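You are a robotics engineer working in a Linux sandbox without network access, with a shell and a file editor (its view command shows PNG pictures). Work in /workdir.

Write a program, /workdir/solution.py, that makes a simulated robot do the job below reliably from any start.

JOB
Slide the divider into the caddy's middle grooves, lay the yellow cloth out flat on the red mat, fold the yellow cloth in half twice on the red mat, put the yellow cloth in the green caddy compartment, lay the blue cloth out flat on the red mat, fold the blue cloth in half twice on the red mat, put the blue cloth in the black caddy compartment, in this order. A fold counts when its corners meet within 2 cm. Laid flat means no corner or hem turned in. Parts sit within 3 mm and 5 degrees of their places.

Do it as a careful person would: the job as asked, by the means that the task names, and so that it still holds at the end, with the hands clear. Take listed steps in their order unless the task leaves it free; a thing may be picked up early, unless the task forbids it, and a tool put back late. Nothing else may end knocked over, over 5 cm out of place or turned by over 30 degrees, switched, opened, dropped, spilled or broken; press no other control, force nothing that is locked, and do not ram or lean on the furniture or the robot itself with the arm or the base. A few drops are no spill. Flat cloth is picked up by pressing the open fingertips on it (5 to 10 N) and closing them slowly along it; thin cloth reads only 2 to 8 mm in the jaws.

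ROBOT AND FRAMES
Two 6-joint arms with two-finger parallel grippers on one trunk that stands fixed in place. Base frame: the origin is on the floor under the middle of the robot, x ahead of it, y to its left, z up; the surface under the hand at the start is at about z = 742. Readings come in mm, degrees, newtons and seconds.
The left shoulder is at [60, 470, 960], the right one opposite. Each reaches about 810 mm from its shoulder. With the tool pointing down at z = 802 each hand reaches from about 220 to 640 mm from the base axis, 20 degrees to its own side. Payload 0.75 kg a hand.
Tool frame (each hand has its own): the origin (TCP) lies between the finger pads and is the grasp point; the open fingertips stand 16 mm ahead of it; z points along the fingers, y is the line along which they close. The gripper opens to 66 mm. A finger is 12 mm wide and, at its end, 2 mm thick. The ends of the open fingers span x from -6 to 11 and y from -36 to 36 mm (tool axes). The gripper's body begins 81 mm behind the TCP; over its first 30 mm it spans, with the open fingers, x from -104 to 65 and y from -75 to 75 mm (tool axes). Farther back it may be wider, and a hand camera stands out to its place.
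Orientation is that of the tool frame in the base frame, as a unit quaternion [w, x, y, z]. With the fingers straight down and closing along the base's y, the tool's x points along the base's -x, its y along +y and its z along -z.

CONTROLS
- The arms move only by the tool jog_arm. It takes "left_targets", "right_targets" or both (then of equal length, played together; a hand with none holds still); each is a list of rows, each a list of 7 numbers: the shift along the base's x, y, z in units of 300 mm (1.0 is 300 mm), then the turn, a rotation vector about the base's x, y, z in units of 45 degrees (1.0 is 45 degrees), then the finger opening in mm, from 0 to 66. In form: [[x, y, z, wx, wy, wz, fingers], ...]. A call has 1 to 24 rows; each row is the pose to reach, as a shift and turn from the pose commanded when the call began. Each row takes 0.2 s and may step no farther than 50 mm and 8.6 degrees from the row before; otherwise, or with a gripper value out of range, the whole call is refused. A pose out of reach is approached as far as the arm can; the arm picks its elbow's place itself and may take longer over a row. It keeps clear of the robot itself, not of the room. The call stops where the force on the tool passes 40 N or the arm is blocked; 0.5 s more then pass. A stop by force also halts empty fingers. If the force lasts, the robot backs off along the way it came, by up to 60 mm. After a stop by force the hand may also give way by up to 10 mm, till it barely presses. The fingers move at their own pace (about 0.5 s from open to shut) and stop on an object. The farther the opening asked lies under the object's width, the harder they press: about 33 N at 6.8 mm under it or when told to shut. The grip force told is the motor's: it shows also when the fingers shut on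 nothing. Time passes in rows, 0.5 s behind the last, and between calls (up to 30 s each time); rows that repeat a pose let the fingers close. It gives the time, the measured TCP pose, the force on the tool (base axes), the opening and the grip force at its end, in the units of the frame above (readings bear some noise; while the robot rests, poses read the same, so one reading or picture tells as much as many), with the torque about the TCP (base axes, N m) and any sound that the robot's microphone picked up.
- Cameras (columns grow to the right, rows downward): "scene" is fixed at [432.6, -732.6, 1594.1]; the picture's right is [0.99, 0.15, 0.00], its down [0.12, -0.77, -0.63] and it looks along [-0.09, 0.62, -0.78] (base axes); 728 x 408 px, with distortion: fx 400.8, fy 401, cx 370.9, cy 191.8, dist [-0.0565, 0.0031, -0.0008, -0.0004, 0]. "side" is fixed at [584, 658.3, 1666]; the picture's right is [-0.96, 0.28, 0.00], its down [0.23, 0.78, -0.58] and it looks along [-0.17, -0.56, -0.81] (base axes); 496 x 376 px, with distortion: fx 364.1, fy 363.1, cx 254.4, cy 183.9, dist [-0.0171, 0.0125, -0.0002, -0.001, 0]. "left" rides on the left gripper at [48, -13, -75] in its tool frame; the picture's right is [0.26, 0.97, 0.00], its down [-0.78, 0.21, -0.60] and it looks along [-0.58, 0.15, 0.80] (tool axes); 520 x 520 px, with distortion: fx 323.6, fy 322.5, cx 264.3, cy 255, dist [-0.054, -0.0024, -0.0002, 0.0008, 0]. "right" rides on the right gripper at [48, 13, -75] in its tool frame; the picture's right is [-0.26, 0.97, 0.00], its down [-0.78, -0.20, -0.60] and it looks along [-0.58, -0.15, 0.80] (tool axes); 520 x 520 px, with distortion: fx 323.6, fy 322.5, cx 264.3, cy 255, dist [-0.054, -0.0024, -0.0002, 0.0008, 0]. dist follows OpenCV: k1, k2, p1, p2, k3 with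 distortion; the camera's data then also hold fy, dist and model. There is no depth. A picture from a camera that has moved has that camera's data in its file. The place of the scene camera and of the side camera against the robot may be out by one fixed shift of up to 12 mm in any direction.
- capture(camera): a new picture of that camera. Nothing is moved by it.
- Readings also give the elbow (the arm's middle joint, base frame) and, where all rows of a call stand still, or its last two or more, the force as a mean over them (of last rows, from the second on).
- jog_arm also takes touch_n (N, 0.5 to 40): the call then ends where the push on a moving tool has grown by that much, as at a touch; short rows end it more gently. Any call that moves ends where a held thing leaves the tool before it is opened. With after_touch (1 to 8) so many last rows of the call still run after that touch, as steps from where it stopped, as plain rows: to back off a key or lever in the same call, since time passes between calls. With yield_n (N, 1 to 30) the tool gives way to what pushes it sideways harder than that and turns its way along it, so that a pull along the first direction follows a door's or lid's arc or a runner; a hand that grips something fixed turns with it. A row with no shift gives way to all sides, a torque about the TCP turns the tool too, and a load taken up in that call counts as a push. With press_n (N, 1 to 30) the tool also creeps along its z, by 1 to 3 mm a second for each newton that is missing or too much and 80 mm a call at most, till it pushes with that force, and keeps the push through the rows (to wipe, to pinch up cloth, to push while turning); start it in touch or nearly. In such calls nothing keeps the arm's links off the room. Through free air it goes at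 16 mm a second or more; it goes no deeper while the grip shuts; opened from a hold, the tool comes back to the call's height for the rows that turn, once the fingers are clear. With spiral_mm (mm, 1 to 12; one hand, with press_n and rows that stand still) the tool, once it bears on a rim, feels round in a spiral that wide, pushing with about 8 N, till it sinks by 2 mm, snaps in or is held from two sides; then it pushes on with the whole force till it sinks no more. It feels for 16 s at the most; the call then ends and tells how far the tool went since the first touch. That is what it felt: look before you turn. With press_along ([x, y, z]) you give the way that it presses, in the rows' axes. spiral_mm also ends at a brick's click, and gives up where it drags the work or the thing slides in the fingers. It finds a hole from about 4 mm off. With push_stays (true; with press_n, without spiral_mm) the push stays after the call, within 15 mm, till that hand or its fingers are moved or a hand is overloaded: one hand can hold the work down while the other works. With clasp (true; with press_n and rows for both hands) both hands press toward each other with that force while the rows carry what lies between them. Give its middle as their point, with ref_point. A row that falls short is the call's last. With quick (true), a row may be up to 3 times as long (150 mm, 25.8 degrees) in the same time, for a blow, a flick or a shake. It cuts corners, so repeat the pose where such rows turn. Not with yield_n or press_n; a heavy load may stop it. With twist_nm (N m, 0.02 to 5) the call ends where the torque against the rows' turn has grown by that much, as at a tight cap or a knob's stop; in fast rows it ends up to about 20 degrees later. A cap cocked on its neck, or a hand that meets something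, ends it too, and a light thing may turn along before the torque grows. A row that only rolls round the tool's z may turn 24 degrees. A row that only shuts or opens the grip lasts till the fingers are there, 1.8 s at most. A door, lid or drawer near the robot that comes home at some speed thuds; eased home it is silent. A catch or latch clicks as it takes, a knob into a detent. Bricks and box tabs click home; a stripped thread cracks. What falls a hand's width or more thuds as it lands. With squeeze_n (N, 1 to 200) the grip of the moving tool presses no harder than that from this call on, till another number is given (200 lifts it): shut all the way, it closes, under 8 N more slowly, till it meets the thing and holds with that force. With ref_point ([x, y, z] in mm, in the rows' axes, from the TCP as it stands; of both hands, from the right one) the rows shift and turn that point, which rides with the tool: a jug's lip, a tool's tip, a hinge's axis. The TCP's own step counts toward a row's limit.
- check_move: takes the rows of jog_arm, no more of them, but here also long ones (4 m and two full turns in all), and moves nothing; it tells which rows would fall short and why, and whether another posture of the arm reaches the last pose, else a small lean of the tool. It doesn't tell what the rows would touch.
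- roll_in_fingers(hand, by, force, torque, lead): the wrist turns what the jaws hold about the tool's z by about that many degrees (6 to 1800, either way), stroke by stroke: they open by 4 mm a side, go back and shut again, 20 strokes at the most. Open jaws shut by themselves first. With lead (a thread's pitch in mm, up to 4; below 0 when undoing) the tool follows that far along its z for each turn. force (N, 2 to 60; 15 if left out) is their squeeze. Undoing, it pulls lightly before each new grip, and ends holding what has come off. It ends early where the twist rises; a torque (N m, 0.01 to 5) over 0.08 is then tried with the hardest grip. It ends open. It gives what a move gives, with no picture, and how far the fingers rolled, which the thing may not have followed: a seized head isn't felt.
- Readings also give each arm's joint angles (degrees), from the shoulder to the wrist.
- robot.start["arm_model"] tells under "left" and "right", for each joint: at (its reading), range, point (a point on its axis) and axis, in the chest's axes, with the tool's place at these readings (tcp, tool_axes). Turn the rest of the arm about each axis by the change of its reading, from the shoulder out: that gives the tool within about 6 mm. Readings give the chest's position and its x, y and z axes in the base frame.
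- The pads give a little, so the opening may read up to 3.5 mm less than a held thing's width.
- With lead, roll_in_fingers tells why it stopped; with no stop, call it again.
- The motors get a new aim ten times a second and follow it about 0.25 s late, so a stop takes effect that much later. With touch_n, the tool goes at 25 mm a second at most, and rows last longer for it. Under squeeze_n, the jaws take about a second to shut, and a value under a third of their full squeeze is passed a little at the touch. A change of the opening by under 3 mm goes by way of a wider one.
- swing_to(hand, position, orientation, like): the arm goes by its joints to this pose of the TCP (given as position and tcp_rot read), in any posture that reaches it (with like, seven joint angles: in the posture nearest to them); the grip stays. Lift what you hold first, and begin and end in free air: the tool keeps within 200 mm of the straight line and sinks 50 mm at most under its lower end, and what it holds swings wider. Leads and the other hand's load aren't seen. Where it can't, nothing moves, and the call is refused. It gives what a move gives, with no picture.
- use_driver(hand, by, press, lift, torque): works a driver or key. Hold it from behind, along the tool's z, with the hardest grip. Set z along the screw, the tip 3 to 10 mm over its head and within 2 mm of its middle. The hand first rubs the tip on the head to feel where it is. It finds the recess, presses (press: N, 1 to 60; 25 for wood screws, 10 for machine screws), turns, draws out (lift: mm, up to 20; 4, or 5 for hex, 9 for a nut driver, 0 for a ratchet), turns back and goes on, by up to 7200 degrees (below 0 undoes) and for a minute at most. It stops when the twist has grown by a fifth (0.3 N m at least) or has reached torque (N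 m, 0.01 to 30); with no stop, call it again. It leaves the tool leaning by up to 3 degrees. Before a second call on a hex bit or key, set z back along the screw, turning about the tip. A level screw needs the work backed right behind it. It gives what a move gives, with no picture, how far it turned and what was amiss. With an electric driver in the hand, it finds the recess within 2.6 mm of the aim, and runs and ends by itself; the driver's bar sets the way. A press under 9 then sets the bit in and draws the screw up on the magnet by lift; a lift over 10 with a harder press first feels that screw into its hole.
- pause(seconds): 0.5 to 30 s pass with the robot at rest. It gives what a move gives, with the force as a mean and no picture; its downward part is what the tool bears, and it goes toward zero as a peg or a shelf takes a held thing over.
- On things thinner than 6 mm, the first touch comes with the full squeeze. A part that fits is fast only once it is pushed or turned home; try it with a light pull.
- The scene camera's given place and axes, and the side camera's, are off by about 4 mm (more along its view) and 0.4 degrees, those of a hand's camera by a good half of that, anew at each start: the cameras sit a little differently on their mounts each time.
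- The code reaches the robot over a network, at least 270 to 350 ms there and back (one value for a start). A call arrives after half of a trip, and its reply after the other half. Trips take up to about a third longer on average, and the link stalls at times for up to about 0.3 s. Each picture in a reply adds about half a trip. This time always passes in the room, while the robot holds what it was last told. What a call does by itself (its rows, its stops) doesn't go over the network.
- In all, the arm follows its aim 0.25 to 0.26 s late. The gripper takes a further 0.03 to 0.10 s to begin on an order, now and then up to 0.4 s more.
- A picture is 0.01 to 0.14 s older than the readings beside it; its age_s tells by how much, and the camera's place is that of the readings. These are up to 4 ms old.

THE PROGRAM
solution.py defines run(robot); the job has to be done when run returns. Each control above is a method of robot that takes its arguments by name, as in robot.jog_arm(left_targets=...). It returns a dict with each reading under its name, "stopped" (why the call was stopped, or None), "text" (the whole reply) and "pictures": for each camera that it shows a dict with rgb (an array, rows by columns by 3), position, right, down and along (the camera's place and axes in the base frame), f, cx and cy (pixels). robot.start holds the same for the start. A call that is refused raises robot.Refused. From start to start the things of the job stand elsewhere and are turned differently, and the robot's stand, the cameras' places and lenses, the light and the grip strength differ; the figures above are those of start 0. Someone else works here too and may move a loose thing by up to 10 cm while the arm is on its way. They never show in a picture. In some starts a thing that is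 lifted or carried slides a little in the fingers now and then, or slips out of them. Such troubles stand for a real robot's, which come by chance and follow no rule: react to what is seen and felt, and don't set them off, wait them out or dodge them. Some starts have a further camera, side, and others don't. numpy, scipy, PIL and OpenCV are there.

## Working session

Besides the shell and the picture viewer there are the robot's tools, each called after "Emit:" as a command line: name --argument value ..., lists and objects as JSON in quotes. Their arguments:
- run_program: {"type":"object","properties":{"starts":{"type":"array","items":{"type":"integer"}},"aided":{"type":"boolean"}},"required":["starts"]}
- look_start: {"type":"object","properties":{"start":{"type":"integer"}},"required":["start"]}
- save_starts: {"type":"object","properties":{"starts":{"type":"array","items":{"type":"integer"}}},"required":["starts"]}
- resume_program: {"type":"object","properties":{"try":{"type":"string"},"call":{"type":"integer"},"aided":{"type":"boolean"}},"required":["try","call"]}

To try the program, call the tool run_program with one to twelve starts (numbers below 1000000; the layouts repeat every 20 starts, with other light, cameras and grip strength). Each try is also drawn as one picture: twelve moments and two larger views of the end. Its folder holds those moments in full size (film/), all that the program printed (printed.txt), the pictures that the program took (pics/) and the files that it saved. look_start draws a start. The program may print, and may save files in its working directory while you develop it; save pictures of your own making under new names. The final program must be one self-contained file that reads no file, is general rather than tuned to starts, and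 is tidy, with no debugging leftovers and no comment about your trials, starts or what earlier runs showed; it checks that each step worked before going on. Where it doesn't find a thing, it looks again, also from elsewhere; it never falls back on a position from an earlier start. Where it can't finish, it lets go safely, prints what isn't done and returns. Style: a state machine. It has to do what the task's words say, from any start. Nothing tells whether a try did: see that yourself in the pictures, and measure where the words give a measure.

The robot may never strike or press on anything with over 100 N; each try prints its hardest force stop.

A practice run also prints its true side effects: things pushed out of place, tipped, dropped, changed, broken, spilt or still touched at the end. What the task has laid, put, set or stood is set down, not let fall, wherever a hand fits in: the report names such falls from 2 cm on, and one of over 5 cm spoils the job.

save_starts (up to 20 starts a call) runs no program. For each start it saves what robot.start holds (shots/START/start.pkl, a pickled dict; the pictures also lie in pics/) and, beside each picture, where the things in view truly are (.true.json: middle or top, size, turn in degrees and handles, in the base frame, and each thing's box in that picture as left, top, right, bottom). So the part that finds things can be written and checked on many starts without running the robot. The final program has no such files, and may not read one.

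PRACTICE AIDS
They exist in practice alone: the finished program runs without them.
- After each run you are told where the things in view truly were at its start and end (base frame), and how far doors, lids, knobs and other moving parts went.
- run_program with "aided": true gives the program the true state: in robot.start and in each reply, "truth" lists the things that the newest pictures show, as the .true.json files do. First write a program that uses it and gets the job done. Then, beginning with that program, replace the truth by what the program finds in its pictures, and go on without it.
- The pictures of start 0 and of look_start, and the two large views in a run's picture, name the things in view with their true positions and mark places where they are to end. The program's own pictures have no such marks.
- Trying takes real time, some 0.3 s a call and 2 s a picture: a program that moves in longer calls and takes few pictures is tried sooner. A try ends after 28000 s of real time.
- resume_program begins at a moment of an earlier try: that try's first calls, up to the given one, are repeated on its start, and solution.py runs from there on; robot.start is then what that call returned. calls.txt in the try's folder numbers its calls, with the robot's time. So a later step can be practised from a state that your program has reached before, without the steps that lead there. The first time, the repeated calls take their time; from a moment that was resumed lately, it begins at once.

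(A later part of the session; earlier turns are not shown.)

View /workdir/pics/o.png

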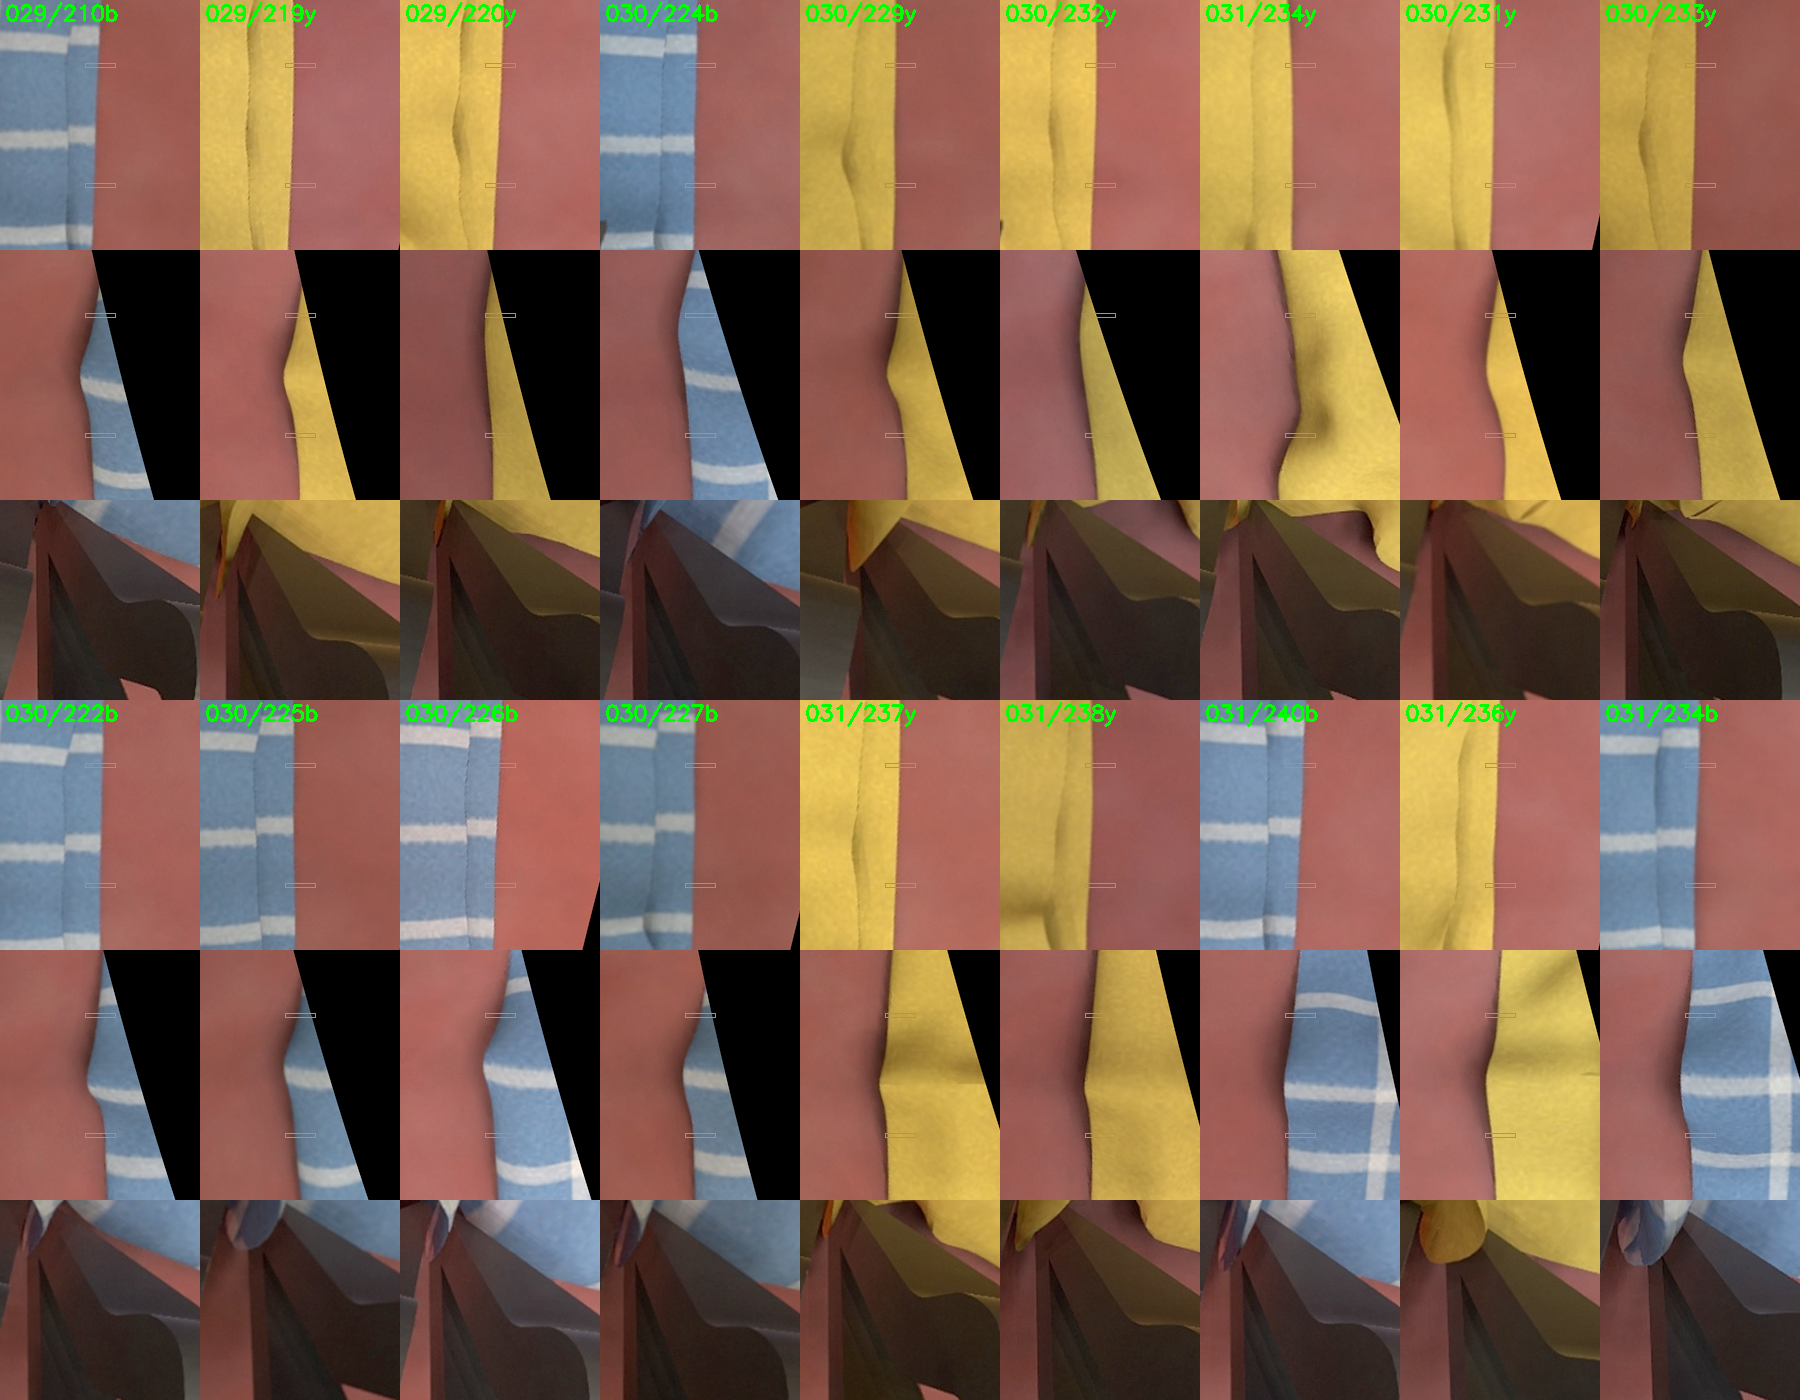

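```bash
cd /workdir/dev; cat charts.py | head -30; rm -f ../pics/o.png; python3 charts.py 031 "[234,238,236,239,241,243]" "y:(take_tail1|take_neighbour1|inspect2)\b" 6 0.42
```

```text
import sys; sys.path.insert(0,'/workdir/dev')
from lib import *
import re
def pinches(run, state):
    """fingertip pairs where the hands came down in that state"""
    out=[]; lines=[l for l in open(run+'/trace.txt') if (' '+state+' ') in l and 'pinch' in l]
    for l in lines[1:2]:
        for m in re.finditer(r'\| (\w) tip\[([^\]]*)\] aim\S*.*? yaw(-?\d+).*? o([\d.]+)', l):
            tip=np.array(m.group(2).split(),float)[:2]; d=toward(float(m.group(3))+90)*float(m.group(4))/2
            out+= [tip+d, tip-d]
    ops=re.findall(r' o([\d.]+) g(\d+)', lines[-1]) if lines else []
    return out, ' '.join('%s/%s'%o for o in ops)
def chart_img(run, state, crop=(60,560,0,500), scale=0.62, sub='see', marks_from=None):
    vs=[view_of(p) for k,p,r in caps(run) if r['tag'].startswith(state+' ') and re.search(sub, r['tag'])]
    if not vs: return None
    ch=Chart(mat_of(run),'yellow' if state[0]=='y' else 'blue',vs); marks,ops=pinches(run,marks_from or state)
    im=draw_chart(ch,vs,1.0,marks)
    im=im[crop[0]:crop[1], im.shape[1]-crop[3]:im.shape[1]-crop[2]].copy()
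    cv2.putText(im,'%s %s %d %s'%(run.split('start')[-1],state[2:].replace('take_','')[:4]+state[-1],ch.area//1000,ops),(5,26),0,0.9,(255,255,255),2)
    return cv2.resize(im,None,fx=scale,fy=scale,interpolation=cv2.INTER_AREA)
def states(run): return [l.split()[1] for l in open(run+'/trace.txt') if l.startswith('==')]
if __name__=='__main__':
    ims=[]
    for k in eval(sys.argv[2]):
        run='/workdir/runs/%s_start%d'%(sys.argv[1],k)
        for st in states(run):
            if any(re.search(t,st) for t in sys.argv[3].split(',')):
                im=chart_img(run,st,scale=float(sys.argv[5]) if len(sys.argv)>5 else 0.62)
                if im is not None: ims.append(im)
    grid(ims,int(sys.argv[4]),'/workdir/pics/o.png')
```

View /workdir/pics/o.png

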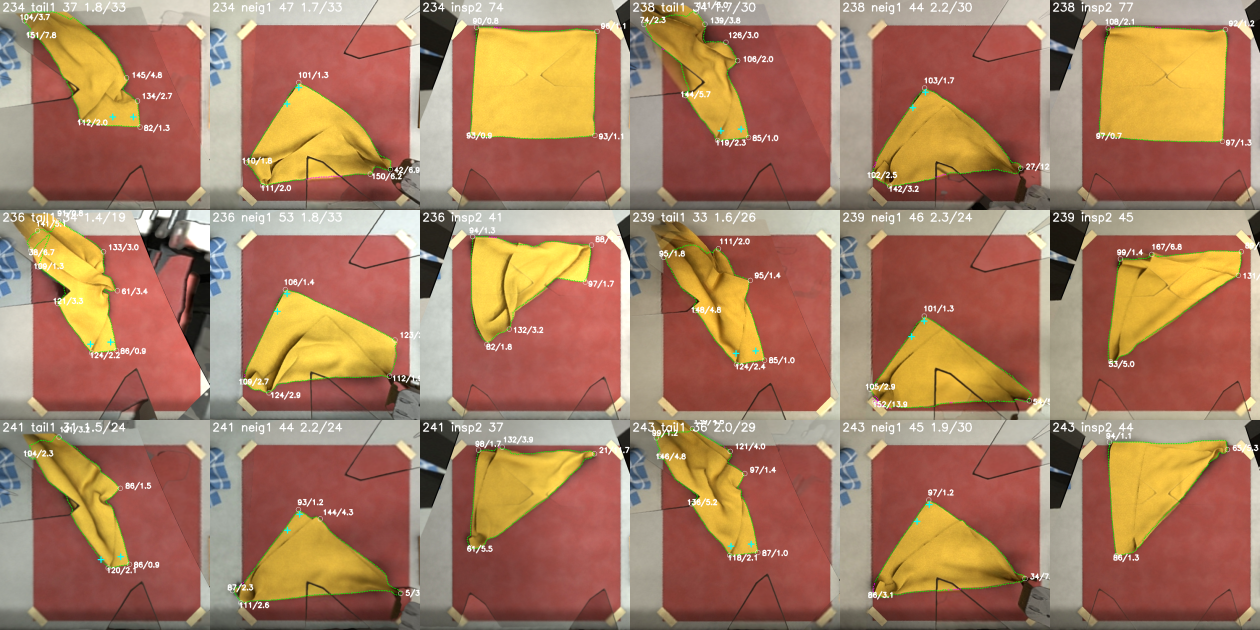

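```bash
cd /workdir; ls; ls src dev runs | head -150; wc -l src/*.py
```

```text
__pycache__
dev
pics
runs
shots
solution.py
src
start0
dev:
an1.py
an2.py
an3.py
an4.py
an5.py
an6.py
an7.py
base0.py
build.sh
cal.pkl
charts.py
charts2.py
cloth1.py
cloth2.py
common.py
corner_zoom.py
dv1.py
dv2.py
dv3.py
dv4.py
dv5.py
e1.py
e10.py
e11.py
e12.py
e13.py
e14.py
e15.py
e16.py
e17.py
e18.py
e19.py
e2.py
e20.py
e21.py
e22.py
e23.py
e24.py
e25.py
e3.py
e4.py
e5.py
e6.py
e7.py
e8.py
e9.py
ears.py
fake.py
fake_states.py
finger_left.npy
finger_right.npy
fl.sh
flat.py
flow.py
fm.py
fold1.py
fr1.py
hem1.py
hem2.py
hem3.py
hem4.py
hem5.py
hook.py
lib.py
mk_hems.py
nb.py
pin1.py
pin2.py
show.py
src_v1
src_v2
src_v3
src_v4
src_v5
src_v6
src_v7
src_v8
src_v9
t1.py
t10.py
t11.py
t12.py
t13.py
t14.py
t15.py
t16.py
t17.py
t18.py
t19.py
t2.py
t20.py
t21.py
t22.py
t23.py
t24.py
t25.py
t26.py
t3.py
t4.py
t5.py
t6.py
t7.py
t8.py
t9.py
tails.py
tools.py
watch.py
zoom.py

runs:
002_start0
003_start0
004_start0
004_start11
004_start19
004_start4
005_start0
005_start1
005_start11
005_start13
005_start2
005_start3
005_start4
005_start5
005_start6
005_start7
005_start8
005_start9
006_start0
006_start1
006_start10
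006_start11
006_start2
006_start3
006_start4
006_start5
006_start6
006_start7
006_start8
006_start9
007_start0
007_start1
007_start10
007_start11
007_start2
007_start3
007_start4
007_start5
007_start6
    83 src/a_geometry.py
   231 src/b_view.py
   338 src/c_arm.py
   196 src/d1_cloth_sight.py
   136 src/d2_wood_sight.py
   230 src/e1_handling.py
    20 src/e2_machine.py
   191 src/e3_divider_job.py
   604 src/f_cloth_job.py
    59 src/g_job.py
  2088 total
```

```bash
cd /workdir; cat src/f_cloth_job.py
```

```text
# ---------------------------------------------------------------- the work on one cloth

PINCH_TRIES = ((0.3, 7), (1.3, 10), (-1.0, 10))


def lookout(rig, mat, hand, x=10, y=205, z=1025, yaw=127):
    """A pose high on the hand's own side of the mat, its camera looking inward."""
    side = SIDE[hand]
    return rig.arms[hand].leaning(at(mat.world([x, y * side]), z), mat.yaw - yaw * side, grip=OPEN)


class ClothJob(Machine):
    FIRST = "inspect"
    LIMITS = dict(inspect=70, search=5, fetch=5, take_any=16, draw_out=30, take_tail=44, take_neighbour=24, smooth=18,
                  unroll=18, pull=18, comb=24, turn_out=18, fold_once=8, check_once=8, bare_hem=14, take_hem=16, fold_twice=8,
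                  check_twice=40, tidy=30, peel=8, take_packet=18, stow=6, check_stowed=20)
    PACKET = np.array([392.0, -42.0])
    CORNER_CARE = ("comb", "comb", "turn_out", "comb", "turn_out", "comb", "turn_out", "comb")

    def __init__(self, rig, mat, caddy, colour, side):
        self.rig, self.mat, self.caddy, self.colour, self.side = rig, mat, caddy, colour, side
        self.views, self.chart = [], None
        self.missed = []
        self.holder, self.last, self.smoothed, self.slid, self.bared = None, None, 0, 0, 0
        self.cornered, self.drawn, self.crease, self.hem_pinch = False, 0, None, None
        self.tended = np.zeros(4, int)
        self.lies, self.two_layers, self.tidied, self.stray = {}, 0.0, 0, None
        self.lane = mat.origin[1] / 2

    @property
    def compartment(self):
        return self.caddy.world([self.side * Caddy.COMPARTMENT, 0])

    @property
    def turns_over(self):
        """Whether the packet has to be turned over for its open side to lie toward the divider."""
        return self.compartment[0] < self.caddy.origin[0]

    # -- looking

    def see(self, poses, fixed=False):
        for hand in poses:
            self.rig.untangle(hand)
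        self.rig.move(poses)
        self.views = [self.rig.look(hand, self.mat) for hand in poses]
        self.views += [self.rig.look(camera) for camera in self.rig.fixed if fixed]
        self.chart = Chart(self.mat, self.colour, self.views)
        return self.chart.area > 3000

    def see_mat(self):
        return self.see({hand: lookout(self.rig, self.mat, hand) for hand in HANDS})

    def see_packet(self):
        place = Frame(self.PACKET, self.mat.yaw)
        return self.see({hand: lookout(self.rig, place, hand, 0, 150, 930, 90) for hand in HANDS})

    def is_on_mat(self):
        return (np.abs(self.mat.local(self.chart.outline()[0])) < MAT_HALF + 3).all()

    def is_spread(self):
        """Whether the cloth lies flat on the mat, the tips of its corners apart."""
        quad = Quad(self.chart)
        return (self.is_on_mat() and quad.free > 0.85 and quad.sides.min() > CLOTH - 8
                and self.chart.area > 0.975 * CLOTH ** 2 and quad.missing.max() < 20 and quad.wavy < 8)

    def best_corner(self, hand, cost, reach=38):
        def total(corner):
            return corner.doubt + cost(corner) + 1.5 * sum(length(corner.tip - tip) < 25 for tip in self.missed)

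        corners = [corner for corner in self.chart.corners(reach)
                   if corner_pinch(self.rig, hand, corner, corner.inward, OPEN, 0) is not None]
        return min(corners, key=total, default=None)

    def near_corners(self):
        """The two ends of the hem nearest to the robot, if the cloth lies mostly open."""
        if self.chart.area < 0.56 * CLOTH ** 2:
            return None
        corners = self.chart.corners()
        ends = {hand: min(corners, key=lambda corner: length(corner.tip - spot) + 4 * corner.doubt)
                for hand, spot in zip(HANDS, Quad(self.chart).corners)}
        return ends if 200 < length(ends["left"].tip - ends["right"].tip) < CLOTH + 35 else None

    # -- taking hold

    def take(self, corners, closings, opening, turn_by, depth):
        """Pinch corners, aiming again from just above them. Gives whether all are held."""
        rig, hands = self.rig, list(corners)

        def aim(hand, attempt):
            corner = corners[hand]
            closing = closings[hand] if attempt < 2 else left_of(closings[hand]) + closings[hand]
            pose = corner_pinch(rig, hand, corner, closing, opening, turn_by, depth + 5 * attempt)
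            if pose and length(pose.lean) > 8:
                return corner_pinch(rig, hand, corner, closing, opening, turn_by, depth + 5 * attempt + 4) or pose
            return pose

        def spaced(poses):
            return apart(rig, poses) if len(poses) > 1 else poses

        for attempt, (tilt, press) in enumerate(PINCH_TRIES):
            aims = {hand: aim(hand, attempt) for hand in corners}
            if None in aims.values() or rig.move({hand: viewing(pose) for hand, pose in spaced(aims).items()}):
                break
            closer = Chart(self.mat, self.colour, self.views + [rig.look(hand, self.mat) for hand in corners])
            if closer.area < 3000:
                break
            for hand, corner in corners.items():
                again = min(closer.corners(corner.reach), default=corner,
                            key=lambda other: length(other.tip - corner.tip) + 4 * other.doubt)
                corners[hand] = again if length(again.tip - corner.tip) < (40 if attempt else 25) else corner
            if any(np.linalg.norm(closer.outline()[0] - corner.tip, axis=1).min() > 15 for corner in corners.values()):
                break
            aims = spaced({hand: aim(hand, attempt) or pose for hand, pose in aims.items()})
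            self.lies.update({hand: heading(corner.inward) - aims[hand].yaw for hand, corner in corners.items()})
            if pinch(rig, {hand: tilted(pose, toward(rig.arms[hand].radial(pose.tip)), tilt)
                           for hand, pose in aims.items()}, press=press):
                self.missed = []
                return True
            corners = {hand: corner for hand, corner in corners.items() if not rig.holds(hand)}
            unpinch(rig, dict.fromkeys(corners, np.zeros(2)), opening)
        self.missed += [corner.tip for corner in corners.values()]
        let_go(rig, [hand for hand in hands if rig.holds(hand)], opening)
        return False

    def take_along_hem(self, hand, corner, opening, turn_by, depth):
        longer = max(corner.runs, key=lambda end: length(end - corner.tip))
        return self.take({hand: corner}, {hand: unit(longer - corner.tip)}, opening, turn_by, depth)

    def start_again(self):
        let_go(self.rig, [hand for hand in HANDS if self.rig.arms[hand].grip == 0], OPEN, MAT_Z + 18)
        return "inspect"

    # -- states

    def inspect(self):
        if not (self.see_mat() and self.is_on_mat()):
            self.views += [self.rig.look(camera) for camera in self.rig.fixed]
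            rough = Chart(self.mat, self.colour, self.views)
            x, y = self.mat.local(rough.middle) if rough.area > 3000 else (30, 320)
            self.chart = rough
            if y > 150:
                self.see({"left": lookout(self.rig, self.mat, "left", x - 20, y + 60, 1025, 90)}, fixed=True)
            if self.chart.area < 3000:
                return "search"
        last, self.last, share = self.last, None, self.chart.area / CLOTH ** 2
        if self.is_spread():
            worst = self.worst_corner()
            return "fold_once" if worst is None else self.CORNER_CARE[self.tended[worst]]
        if last == "smooth" and share > 0.7:
            return "unroll"
        if last in ("unroll", "corner") and share > 0.88:
            return "pull"
        if last == "pull" and share > 0.93 and self.slid < 2:
            return "unroll"
        return "smooth" if self.smoothed < 4 and self.near_corners() else "take_any"

    def search(self):
        """Look for the cloth farther off, on both sides."""
        rig = self.rig
        x, y = 90 * toward(135 * self.visits["search"]) + [0, 340]
        if self.see({"left": lookout(rig, self.mat, "left", x, y, 1060, 70)}, fixed=True):
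            return "fetch"
        caddy, self.views = see_caddy(rig, self.mat, self.caddy, self.visits["search"] - 1)
        self.caddy = caddy or self.caddy
        self.chart = Chart(self.caddy, self.colour, self.views, Caddy.FLOOR + 3)
        return "fetch" if self.chart.area > 3000 else "inspect"

    def fetch(self):
        """Pinch the cloth wherever there is room for the fingers, and bring it to the middle of the mat."""
        rig, chart = self.rig, self.chart
        spots = chart.mat.world(np.argwhere(chart.mask) + chart.LOW)
        local = np.abs(self.caddy.local(spots))
        room = np.minimum(np.abs((Caddy.HALF - local).min(axis=1)), np.where(local[:, 1] < 140, local[:, 0], 99))
        depth = ndimage.distance_transform_edt(chart.mask)[chart.mask]
        spot = spots[np.argmax(np.minimum(depth, 45) - 3 * np.maximum(45 - room, 0) - spots[:, 0] / 50)]
        hand = "left" if self.mat.local(spot)[1] > 0 else "right"
        pose = pinch_at(rig, hand, spot, toward(rig.arms[hand].radial(spot) + 90), PINCH + 8, z=Caddy.FLOOR + 4)
        if pose and not rig.move({hand: pose.but(by=120 * UP)}) and pinch(rig, {hand: pose}, press=9):
            far, near = self.mat.world([20, -SIDE[hand] * 20]), self.mat.world([-60, SIDE[hand] * 70])
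            rig.move({hand: [Pose(at(xy, z), pose.yaw, grip=0) for xy, z in
                             ((spot, 1080), (far, 1080), (far, 950), (near, 790))]}, step=36)
        return self.start_again()

    def take_any(self):
        """Take the corner that looks most like a true one, lying flat."""
        self.holder = "left" if self.mat.local(self.chart.middle)[1] > 30 else "right"

        points = self.chart.outline()[0]

        def cost(corner):
            """A point with the whole diagonal behind it is a true corner, whatever its shape."""
            sure = np.linalg.norm(points - corner.tip, axis=1).max() > 1.2 * CLOTH
            hem = min(max(length(end - corner.tip) for end in corner.runs), 100)
            return length(corner.tip - self.mat.origin) / 200 - hem / 100 - sure * (0.8 * corner.doubt + 1)

        corner = self.best_corner(self.holder, cost, 17)
        if corner is None:
            return "fetch"
        self.smoothed, self.drawn, self.cornered = 0, 0, False
        self.note = (self.mat.local(corner.tip).round().tolist(), round(corner.doubt, 1))
        turn_by = wrap(heading(np.subtract(*self.trail())) - heading(corner.inward))
        face_down = 180 * (abs(turn_by) > 163)
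        if not self.take_along_hem(self.holder, corner, PINCH, wrap(turn_by + face_down), 12):
            return "inspect"
        self.lies[self.holder] += face_down
        return "draw_out"

    def trail(self):
        """Where the holding hand begins and ends when it draws the cloth out."""
        side, y = SIDE[self.holder], 0.6 * self.mat.origin[1]
        return np.array([265, y - side * 170]), np.array([620, y + side * 130])

    def draw_out(self):
        """Let the cloth hang from one hand and draw it over the mat, so that a corner trails behind."""
        rig, hand, (start, end) = self.rig, self.holder, self.trail()
        now, radial = rig.pose(hand), rig.arms[hand].radial((start + end) / 2)
        yaw = heading(start - end) - self.lies[hand] + (0, 30, -30)[self.drawn % 3]
        yaw = radial + np.clip(wrap(yaw - radial), -140, 140)
        hang = 400 if self.cornered or self.drawn % 2 == 0 else 300
        here = now.tip[:2]
        way = [Pose(at(here, 980), now.yaw, grip=0), Pose(at((here + start) / 2, 1215), yaw, grip=0),
               Pose(at(start, 1215), yaw, grip=0)]
        fall = [Pose(at(start + share * (end - start), MAT_Z + height), yaw, grip=0)
                for share, height in ((0.1, hang + 18), (0.75, 0.6 * hang), (1, 108))]
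        self.drawn += 1
        ways = {hand: way, OTHER[hand]: rig.way_aside(OTHER[hand])[1:] if rig.pose(OTHER[hand]).tip[2] > 880 else
                rig.way_aside(OTHER[hand])}
        if rig.move(ways):
            return self.start_again()
        if self.visits["draw_out"] > 1:
            shake(rig, [hand])
        rig.pause(3.5)
        return self.start_again() if rig.move({hand: fall}, step=32) or not rig.holds(hand) else "take_tail"

    def tail(self):
        """The point of the cloth that lies farthest from the holding hand, and the way to it."""
        points, anchor = self.chart.outline()[0], self.rig.pose(self.holder).tip[:2]
        end = points[np.linalg.norm(points - anchor, axis=1).argmax()]
        return end, end - anchor

    def take_tail(self):
        """Take the trailing corner if it lies flat. Held by two opposite corners, the cloth is laid as a triangle."""
        rig, hand, anchor = self.rig, OTHER[self.holder], self.rig.pose(self.holder).tip[:2]
        spot = np.array([0.62, 0.38]) @ self.trail()

        def cost(corner):
            return (length(self.tail()[1]) - length(corner.tip - anchor)) / 15

        for distance in (350, 300):
            if not self.see({hand: rig.arms[hand].aiming(at(spot, MAT_Z), -SIDE[hand] * 130, 8, distance)}, fixed=True):
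                return self.start_again()
            spot = self.tail()[0]
            if self.views[0].inside(self.views[0].project(at(spot, MAT_Z)), 45).all():
                break
        corner, farthest = self.best_corner(hand, cost), length(self.tail()[1])
        self.note = corner and (round(corner.doubt, 1), round(cost(corner), 1), round(farthest))
        bearable = 4.5 if farthest > 328 else 0.7 + 0.6 * self.drawn
        if corner is None or corner.doubt + cost(corner) > bearable or len(self.missed) > 1:
            self.missed = []
            return "draw_out" if self.drawn < (4 if farthest > 250 else 2) else self.start_again()
        nearer = min(corner.edges, key=lambda edge: edge[0])
        if not self.take({hand: corner}, {hand: nearer}, PINCH, -SIDE[hand] * 100, 14):
            return "take_tail"
        opposite = farthest > (270 if self.cornered else 290)
        if opposite and not Sling(rig, (282, self.mat.origin[1] + 20), 90, 205, 320).lay(held_gap(rig) + 10):
            return self.start_again()
        let_go(rig, [self.holder], OPEN, MAT_Z + (4 if opposite else 20))
        self.holder, self.cornered, self.drawn = hand, True, 0
        return "take_neighbour" if opposite else "draw_out"

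    def take_neighbour(self):
        """Take the trailing tip, which is a corner next to the held one, and lay the cloth open."""
        hand, anchor = OTHER[self.holder], self.rig.pose(self.holder).tip[:2]
        if not self.see({hand: lookout(self.rig, self.mat, hand, 30, 130, 1010, 110)}, fixed=True):
            return self.start_again()

        def outer_hem(corner):
            return max(corner.runs, key=lambda end: unit(end - corner.tip) @ unit(corner.tip - anchor)) - corner.tip

        def cost(corner):
            fits = corner.tip[0] - anchor[0] > 150 and 200 < length(corner.tip - anchor) < CLOTH + 10
< truncated lines 284-325 >
...[side], shape.tips[[side, side + 1]]
        along, ahead = left_of(outward), tips[:, 0] * np.sign(outward[0])
        astray = self.lane - (tips + distance * outward)[:, 1].mean()
        aside = np.clip(astray - np.clip(astray, -12, 12), -0.4 * distance, 0.4 * distance)
        poses, shifts = {}, {}
        for hand in HANDS:
            k = np.argmax(SIDE[hand] * tips[:, 1])
            inside = along * (1 - 2 * k)
            shifts[hand] = (distance + np.clip(ahead.max() - ahead[k] - 15, 0, 45)) * outward - 8 * inside + [0, aside]
            poses[hand] = wiping(self.rig, hand, tips[k] + 22 * inside - 15 * outward, shifts[hand])
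        sweep(self.rig, poses, shifts)

    def unroll(self):
        """Slide the cloth away from its tucked hem, which clings to the mat and rolls out."""
        room = 640 - self.chart.outline()[0][:, 0].max()
        self.slide_by_side(2, max(min(2 * self.shortfall() + 10, room), 20))
        self.last, self.slid = "unroll", self.slid + 1
        return "inspect"

    def pull(self):
        """Slide the cloth back, which draws the last wrinkles out."""
        reaches = self.chart.outline()[0][:, 0]
        wanted = max(2 * self.shortfall() + 10, reaches.max() - self.mat.origin[0] - MAT_HALF[0] + 30)
        self.slide_by_side(0, max(min(wanted, reaches.min() - 265), 20))
        self.last = "pull"
        return "inspect"

    def worst_corner(self):
        """The number of the spread cloth's corner that most needs turning out, or None."""
        excess = Quad(self.chart).missing - np.select([self.tended == 0, self.tended < len(self.CORNER_CARE)], [6.5, 8.5], 99)
        return int(excess.argmax()) if excess.max() > 0 else None

    def tend_corner(self):
        """The hand for the worst corner, the place where its tip belongs, the way inward, and how much is missing."""
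        quad, worst = Quad(self.chart), self.worst_corner()
        self.last = "corner"
        self.tended[worst] += 1
        self.note = worst, quad.missing.round().tolist()
        corner = quad.corners[worst]
        return "right" if worst in (1, 2) else "left", corner, unit(self.chart.middle - corner), quad.missing[worst]

    def comb(self):
        """Lay down a corner that curls up: skim outward over it, and press on its tip."""
        rig, (hand, corner, inward, _) = self.rig, self.tend_corner()
        pose = pinch_at(rig, hand, corner + 5 * inward, inward, 3.0)
        if pose and touch_down(rig, {hand: pose}, {hand: 3 * inward}, (30, 15, 6, 0)):
            rig.jog({hand: [rig.read(hand)] * 12}, press_n=8, press_along=DOWN)
        lift_off(rig, [hand])
        return "inspect"

    def turn_out(self):
        """Free a corner that is folded under or over: roll it inward, then draw its tip back out."""
        rig, (hand, corner, inward, missing) = self.rig, self.tend_corner()
        pose = wiping(rig, hand, corner + (missing + 6) * inward, 28 * inward)
        sweep(rig, {hand: pose}, {hand: 28 * inward})
        if pose and self.see({hand: viewing(pose).but(grip=OPEN)}):
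            points = self.chart.outline()[0]
            front = points[points @ inward < (points @ inward).min() + 3]
            spot = front.mean(axis=0) + max(np.ptp(front @ left_of(inward)) / 2 - 8, 4) * inward
            shift = corner - 12 * inward - spot
            sweep(rig, {hand: wiping(rig, hand, spot, shift)}, {hand: shift}, rest=8)
        return "inspect"

    def look_closer(self, poses):
        """Look from just above some pinches. Gives whether the cloth still lies as before."""
        rig = self.rig
        if rig.move({hand: [pose.but(by=at((0, SIDE[hand] * max(0, 130 - SIDE[hand] * pose.tip[1]) * (len(poses) - 1)), 150)),
                            pose.but(by=100 * UP)] for hand, pose in poses.items()}):
            return False
        views = [rig.look(hand, self.mat) for hand in poses]
        stayed = not Chart(self.mat, self.colour, views).has_left(self.chart)
        self.views += views
        self.chart = Chart(self.mat, self.colour, self.views)
        return stayed and self.chart.area > 3000

    def pinch_surely(self, poses, nudge=(0, 0), thickest=7):
        """Pinch, and pinch again a little farther on with a hand that has missed. Gives whether all hold."""
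        rig = self.rig
        for attempt, (tilt, press) in enumerate(PINCH_TRIES):
            pinch(rig, {hand: tilted(pose.but(by=attempt * at(nudge, 0)), toward(rig.arms[hand].radial(pose.tip)), tilt)
                        for hand, pose in poses.items()}, press=press)
            poses = {hand: pose for hand, pose in poses.items() if not (rig.holds(hand) and rig.opening(hand) < thickest)}
            if not poses:
                return True
            unpinch(rig, dict.fromkeys(poses, np.zeros(2)), PINCH)
        return False

    def fold_once(self):
        """Lift the cloth by the ends of its middle line, and lay the hanging halves down together."""
        rig = self.rig

        def aim():
            _, right, _, left = Quad(self.chart).middles
            inward = unit(left - right)
            poses = {hand: line_pinch(rig, hand, end + 1.5 * left_of(inward) - 12 * SIDE[hand] * inward, -SIDE[hand] * inward)
                     for hand, end in zip(HANDS, (left, right))}
            return None if None in poses.values() else poses

        poses = aim()
        if poses is None:
            self.last = "unroll"
            return "pull"
        if not (self.look_closer(poses) and self.pinch_surely(aim() or poses)
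                and Sling(rig, (430, 80), 0, 124, 185, (20, 0)).lay(held_gap(rig) + 18)):
            return self.start_again()
        let_go(rig, HANDS, 22, MAT_Z + 11, (0, 14))
        self.bared = 0
        return "check_once"

    def check_once(self):
        if not self.see_mat():
            return "inspect"
        shape = Folded(self.chart)
        self.note = [Folded(Chart(self.mat, self.colour, [view])).sides[::2].round().tolist() for view in self.views]
        if shape.sides[::2].max() > 200 or shape.sides[1::2].min() < 250:
            return "inspect"
        met = shape.sides[::2].max() < 160 and 280 < shape.sides[1] < CLOTH + 15 and self.chart.area < 46800
        return "bare_hem" if met else "peel"

    def hem(self):
        """The middle of the halved cloth's open side, and the way from there to the middle of its crease."""
        _, hem, _, crease = Folded(self.chart).middles
        return hem, unit(crease - hem)

    def bare_hem(self):
        """Slide the middle of the upper hem back a little, so that the lower one can be pinched."""
        hem, inward = self.hem()
        self.crease = Folded(self.chart).middles[3]
        pose = line_pinch(self.rig, "right", hem + 2.5 * left_of(inward) + (22 + 8 * self.bared) * inward, inward)
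        sweep(self.rig, {"right": pose and pose.but(grip=PINCH)}, {"right": (18 if self.bared else 21) * inward})
        self.bared += 1
        return "take_hem"

    def take_hem(self):
        """Pinch the lower hem and lift it a little, to see that no cloth stays on the mat under it."""
        rig, before = self.rig, self.hem()[0]

        def aim():
            hem, inward = self.hem()
            return line_pinch(rig, "right", hem - 1.5 * inward + 2.5 * left_of(inward), inward)

        pose = aim()
        if pose is None or not self.look_closer({"right": pose}):
            return "check_once"
        pose, (hem, inward) = aim() or pose, self.hem()
        self.note = [round((hem - before) @ inward, 1)]
        if (hem - before) @ inward > 9 and self.bared < 3:
            return "bare_hem"
        if self.pinch_surely({"right": pose}, 2 * inward):
            now = self.hem_pinch = rig.pose("right")
            for _ in range(2):
                rig.move({"right": now.but(lean=29 * inward).with_tip_at(at(now.tip[:2] + 4 * inward, MAT_Z + 36))}, step=15)
            under = hem + np.moveaxis(np.mgrid[6:30, -10:10], 0, -1) @ [inward, left_of(inward)]
            seen = rig.look("right").colours_at(np.dstack([under, np.full(under.shape[:2], MAT_Z)]))
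            left = ((seen.bright > 12) & ~seen.is_shaded_mat()).sum() / max((seen.bright > 12).sum(), 1)
            self.note += round(left, 2), (seen.bright > 12).sum(), rig.opening("right")
            if rig.holds("right") and left < 0.25:
                return "fold_twice"
        return self.put_hem_back()

    def put_hem_back(self):
        if self.rig.arms["right"].grip == 0:
            self.rig.move({"right": self.hem_pinch}, step=15)
            unpinch(self.rig, {"right": np.zeros(2)}, PINCH)
        return "check_once" if self.bared < 3 else "peel"

    def fold_twice(self):
        """Lift the halved cloth by its crease too, and lay it down as before."""
        rig, held = self.rig, self.rig.pose("right")
        inward = unit(held.tip[:2] - self.crease)

        def aim():
            points = self.chart.outline()[0] - self.crease
            edge = [points[np.linalg.norm(points - side * PINCH / 2 * left_of(inward), axis=1).argmin()] for side in (1, -1)]
            pose = line_pinch(rig, "left", self.crease + (np.mean(edge @ inward) + 3.5) * inward, inward, camera_inside=True)
            return pose and apart(rig, {"left": pose, "right": held}, ["left"])["left"]

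        pose = aim()
        if pose is None or rig.move({"left": [pose.but(lean=max(pose.lean, 14 * inward, key=length)).with_tip_at(
                pose.tip + at(-away * inward, height)) for away, height in ((120, 140), (27, 100))]}):
            return self.put_hem_back()
        self.chart = Chart(self.mat, self.colour, [rig.look("left", self.mat)])
        if not self.pinch_surely({"left": self.chart.area > 300 and aim() or pose}, 3 * inward, 10.5):
            return self.put_hem_back()
        self.two_layers, self.tidied = rig.opening("right"), 0
        if not Sling(rig, self.PACKET + [74, 0], 90, 124, -220, (10, 10)).lay_doubled(169):
            return self.start_again()
        let_go(rig, HANDS, 22, MAT_Z + 12, (14, 0))
        return "check_twice"

    def is_tidy(self, tip, floor):
        """Look closely at the packet's tip where the corners meet, and note where the top one lies."""
        rig, shape = self.rig, Folded(self.chart)
        spot, arm = at(shape.tips[tip], floor + 5), rig.arms["right"]
        sight = heading(self.chart.middle - spot[:2])
        yaw = arm.radial(spot) + np.clip(sight - arm.radial(spot), -135, 135)
        rig.move({"right": arm.aiming(spot + at(28 * toward(sight + 52), 0), yaw, 38 if floor == MAT_Z else 34, 190, sight)})
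        offset = shape.top_corner(rig.look("right"), tip, floor + 5)
        self.stray = spot[:2] + offset, -offset, toward(sight), floor
        self.note = offset.round().tolist()
        return length(offset) < 10.5 or self.tidied > 2

    def check_twice(self):
        if not self.see_packet():
            return "inspect"
        if Folded(self.chart).sides.max() > 175 or self.chart.area > 26000:
            return "peel"
        return "take_packet" if self.is_tidy(1, MAT_Z) else "tidy"

    def tidy(self):
        """Slide the packet's top layer until its corner lies on the others."""
        corner, shift, inward, floor = self.stray
        pose = pinch_at(self.rig, "right", corner + 30 * inward, toward(90), 3.0, z=floor + 4)
        if pose and not self.rig.move({"right": pose.but(by=90 * UP)}):
            sweep(self.rig, {"right": pose}, {"right": shift})
        self.tidied += 1
        return "check_twice" if floor == MAT_Z else "check_stowed"

    def peel(self):
        """Take a badly folded cloth by its top corner, to open it again."""
        if not self.see_mat():
            return "inspect"
        spot = Folded(self.chart).tips[1]
        corner = self.best_corner("right", lambda corner: length(corner.tip - spot) / 15)
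        if corner is None or not self.take({"right": corner}, {"right": toward(0)}, PINCH, 0, 32):
            return "inspect"
        self.holder, self.cornered, self.drawn, self.smoothed = "right", True, 0, 0
        return "draw_out"

    def take_packet(self):
        """Pinch all four layers at the middle of the last crease."""
        rig, shape = self.rig, Folded(self.chart)
        rig.park("left")
        self.caddy = see_caddy(rig, self.mat, self.caddy)[0] or self.caddy
        edge, inward = shape.middles[2], shape.inwards[2]
        pose = edge_pinch(rig, "right", edge, inward, 27, 4, 140 if self.turns_over else -90)
        if pose is None or rig.move({"right": viewing(pose)}):
            return "peel"
        if Chart(self.mat, self.colour, [rig.look("right", self.mat)]).has_left(self.chart):
            return "check_twice"
        self.lies["right"] = heading(inward) - pose.yaw
        if pinch(rig, {"right": pose}, {"right": inward * (pose.grip / 2 + 4)}, 3):
            self.note = rig.opening("right"), self.two_layers
            if rig.opening("right") > 1.25 + self.two_layers / 2:
                return "stow"
        let_go(rig, ["right"], 30, MAT_Z + 8, -20 * inward)
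        return "check_twice"

    def stow(self):
        """Let the packet hang, and lay it into the compartment over the near wall."""
        rig, now, way = self.rig, self.rig.pose("right"), toward(-90 + wrap(self.caddy.yaw, 180))
        inward, facing = toward(now.yaw + self.lies["right"]), way if self.turns_over else -way
        turn_by = wrap(heading(facing) - heading(inward))
        roll = now.lean @ left_of(inward)

        def station(along, height, tilt=0):
            tip = at(self.compartment + along * way, Caddy.FLOOR + height)
            return Pose(tip, now.yaw + turn_by, roll * left_of(facing) - tilt * way, 0).with_tip_at(tip)

        rise = [now.but(lean=roll * left_of(inward)).with_tip_at(now.tip + at(inward * shift, height))
                for shift, height in ((25, 90), (50, 190))]
        stopped = rig.move({"right": rise + [station(-120, 190)]}, step=34) or rig.move({"right": station(-120, 175)}, rest=3)
        if rig.holds("right") and not stopped:
            rig.move({"right": [station(-120, 145), station(-65, 122), station(0, 60, 10), station(40, 24, 20),
                                station(56, 14, 20)]}, step=22)
        let_go(rig, ["right"], 26, Caddy.FLOOR + 12 if rig.holds("right") else np.inf, 8 * way)
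        self.tidied = 0
        return "check_stowed"

    def check_stowed(self):
        rig = self.rig
        rig.move({"right": [rig.pose("right").but(by=60 * UP, grip=OPEN),
                            rig.arms["right"].aiming(at(self.compartment + [0, 25], Caddy.FLOOR), -90, -2, 370)]})
        self.views = [rig.look("right")]
        self.chart = Chart(self.caddy, self.colour, self.views, Caddy.FLOOR + 4)
        if self.chart.area < 3000:
            return "inspect"
        if Folded(self.chart).sides.max() > 175 or self.chart.area < 17000:
            return "fetch"
        return "done" if self.is_tidy(3 if self.turns_over else 0, Caddy.FLOOR) else "tidy"
```

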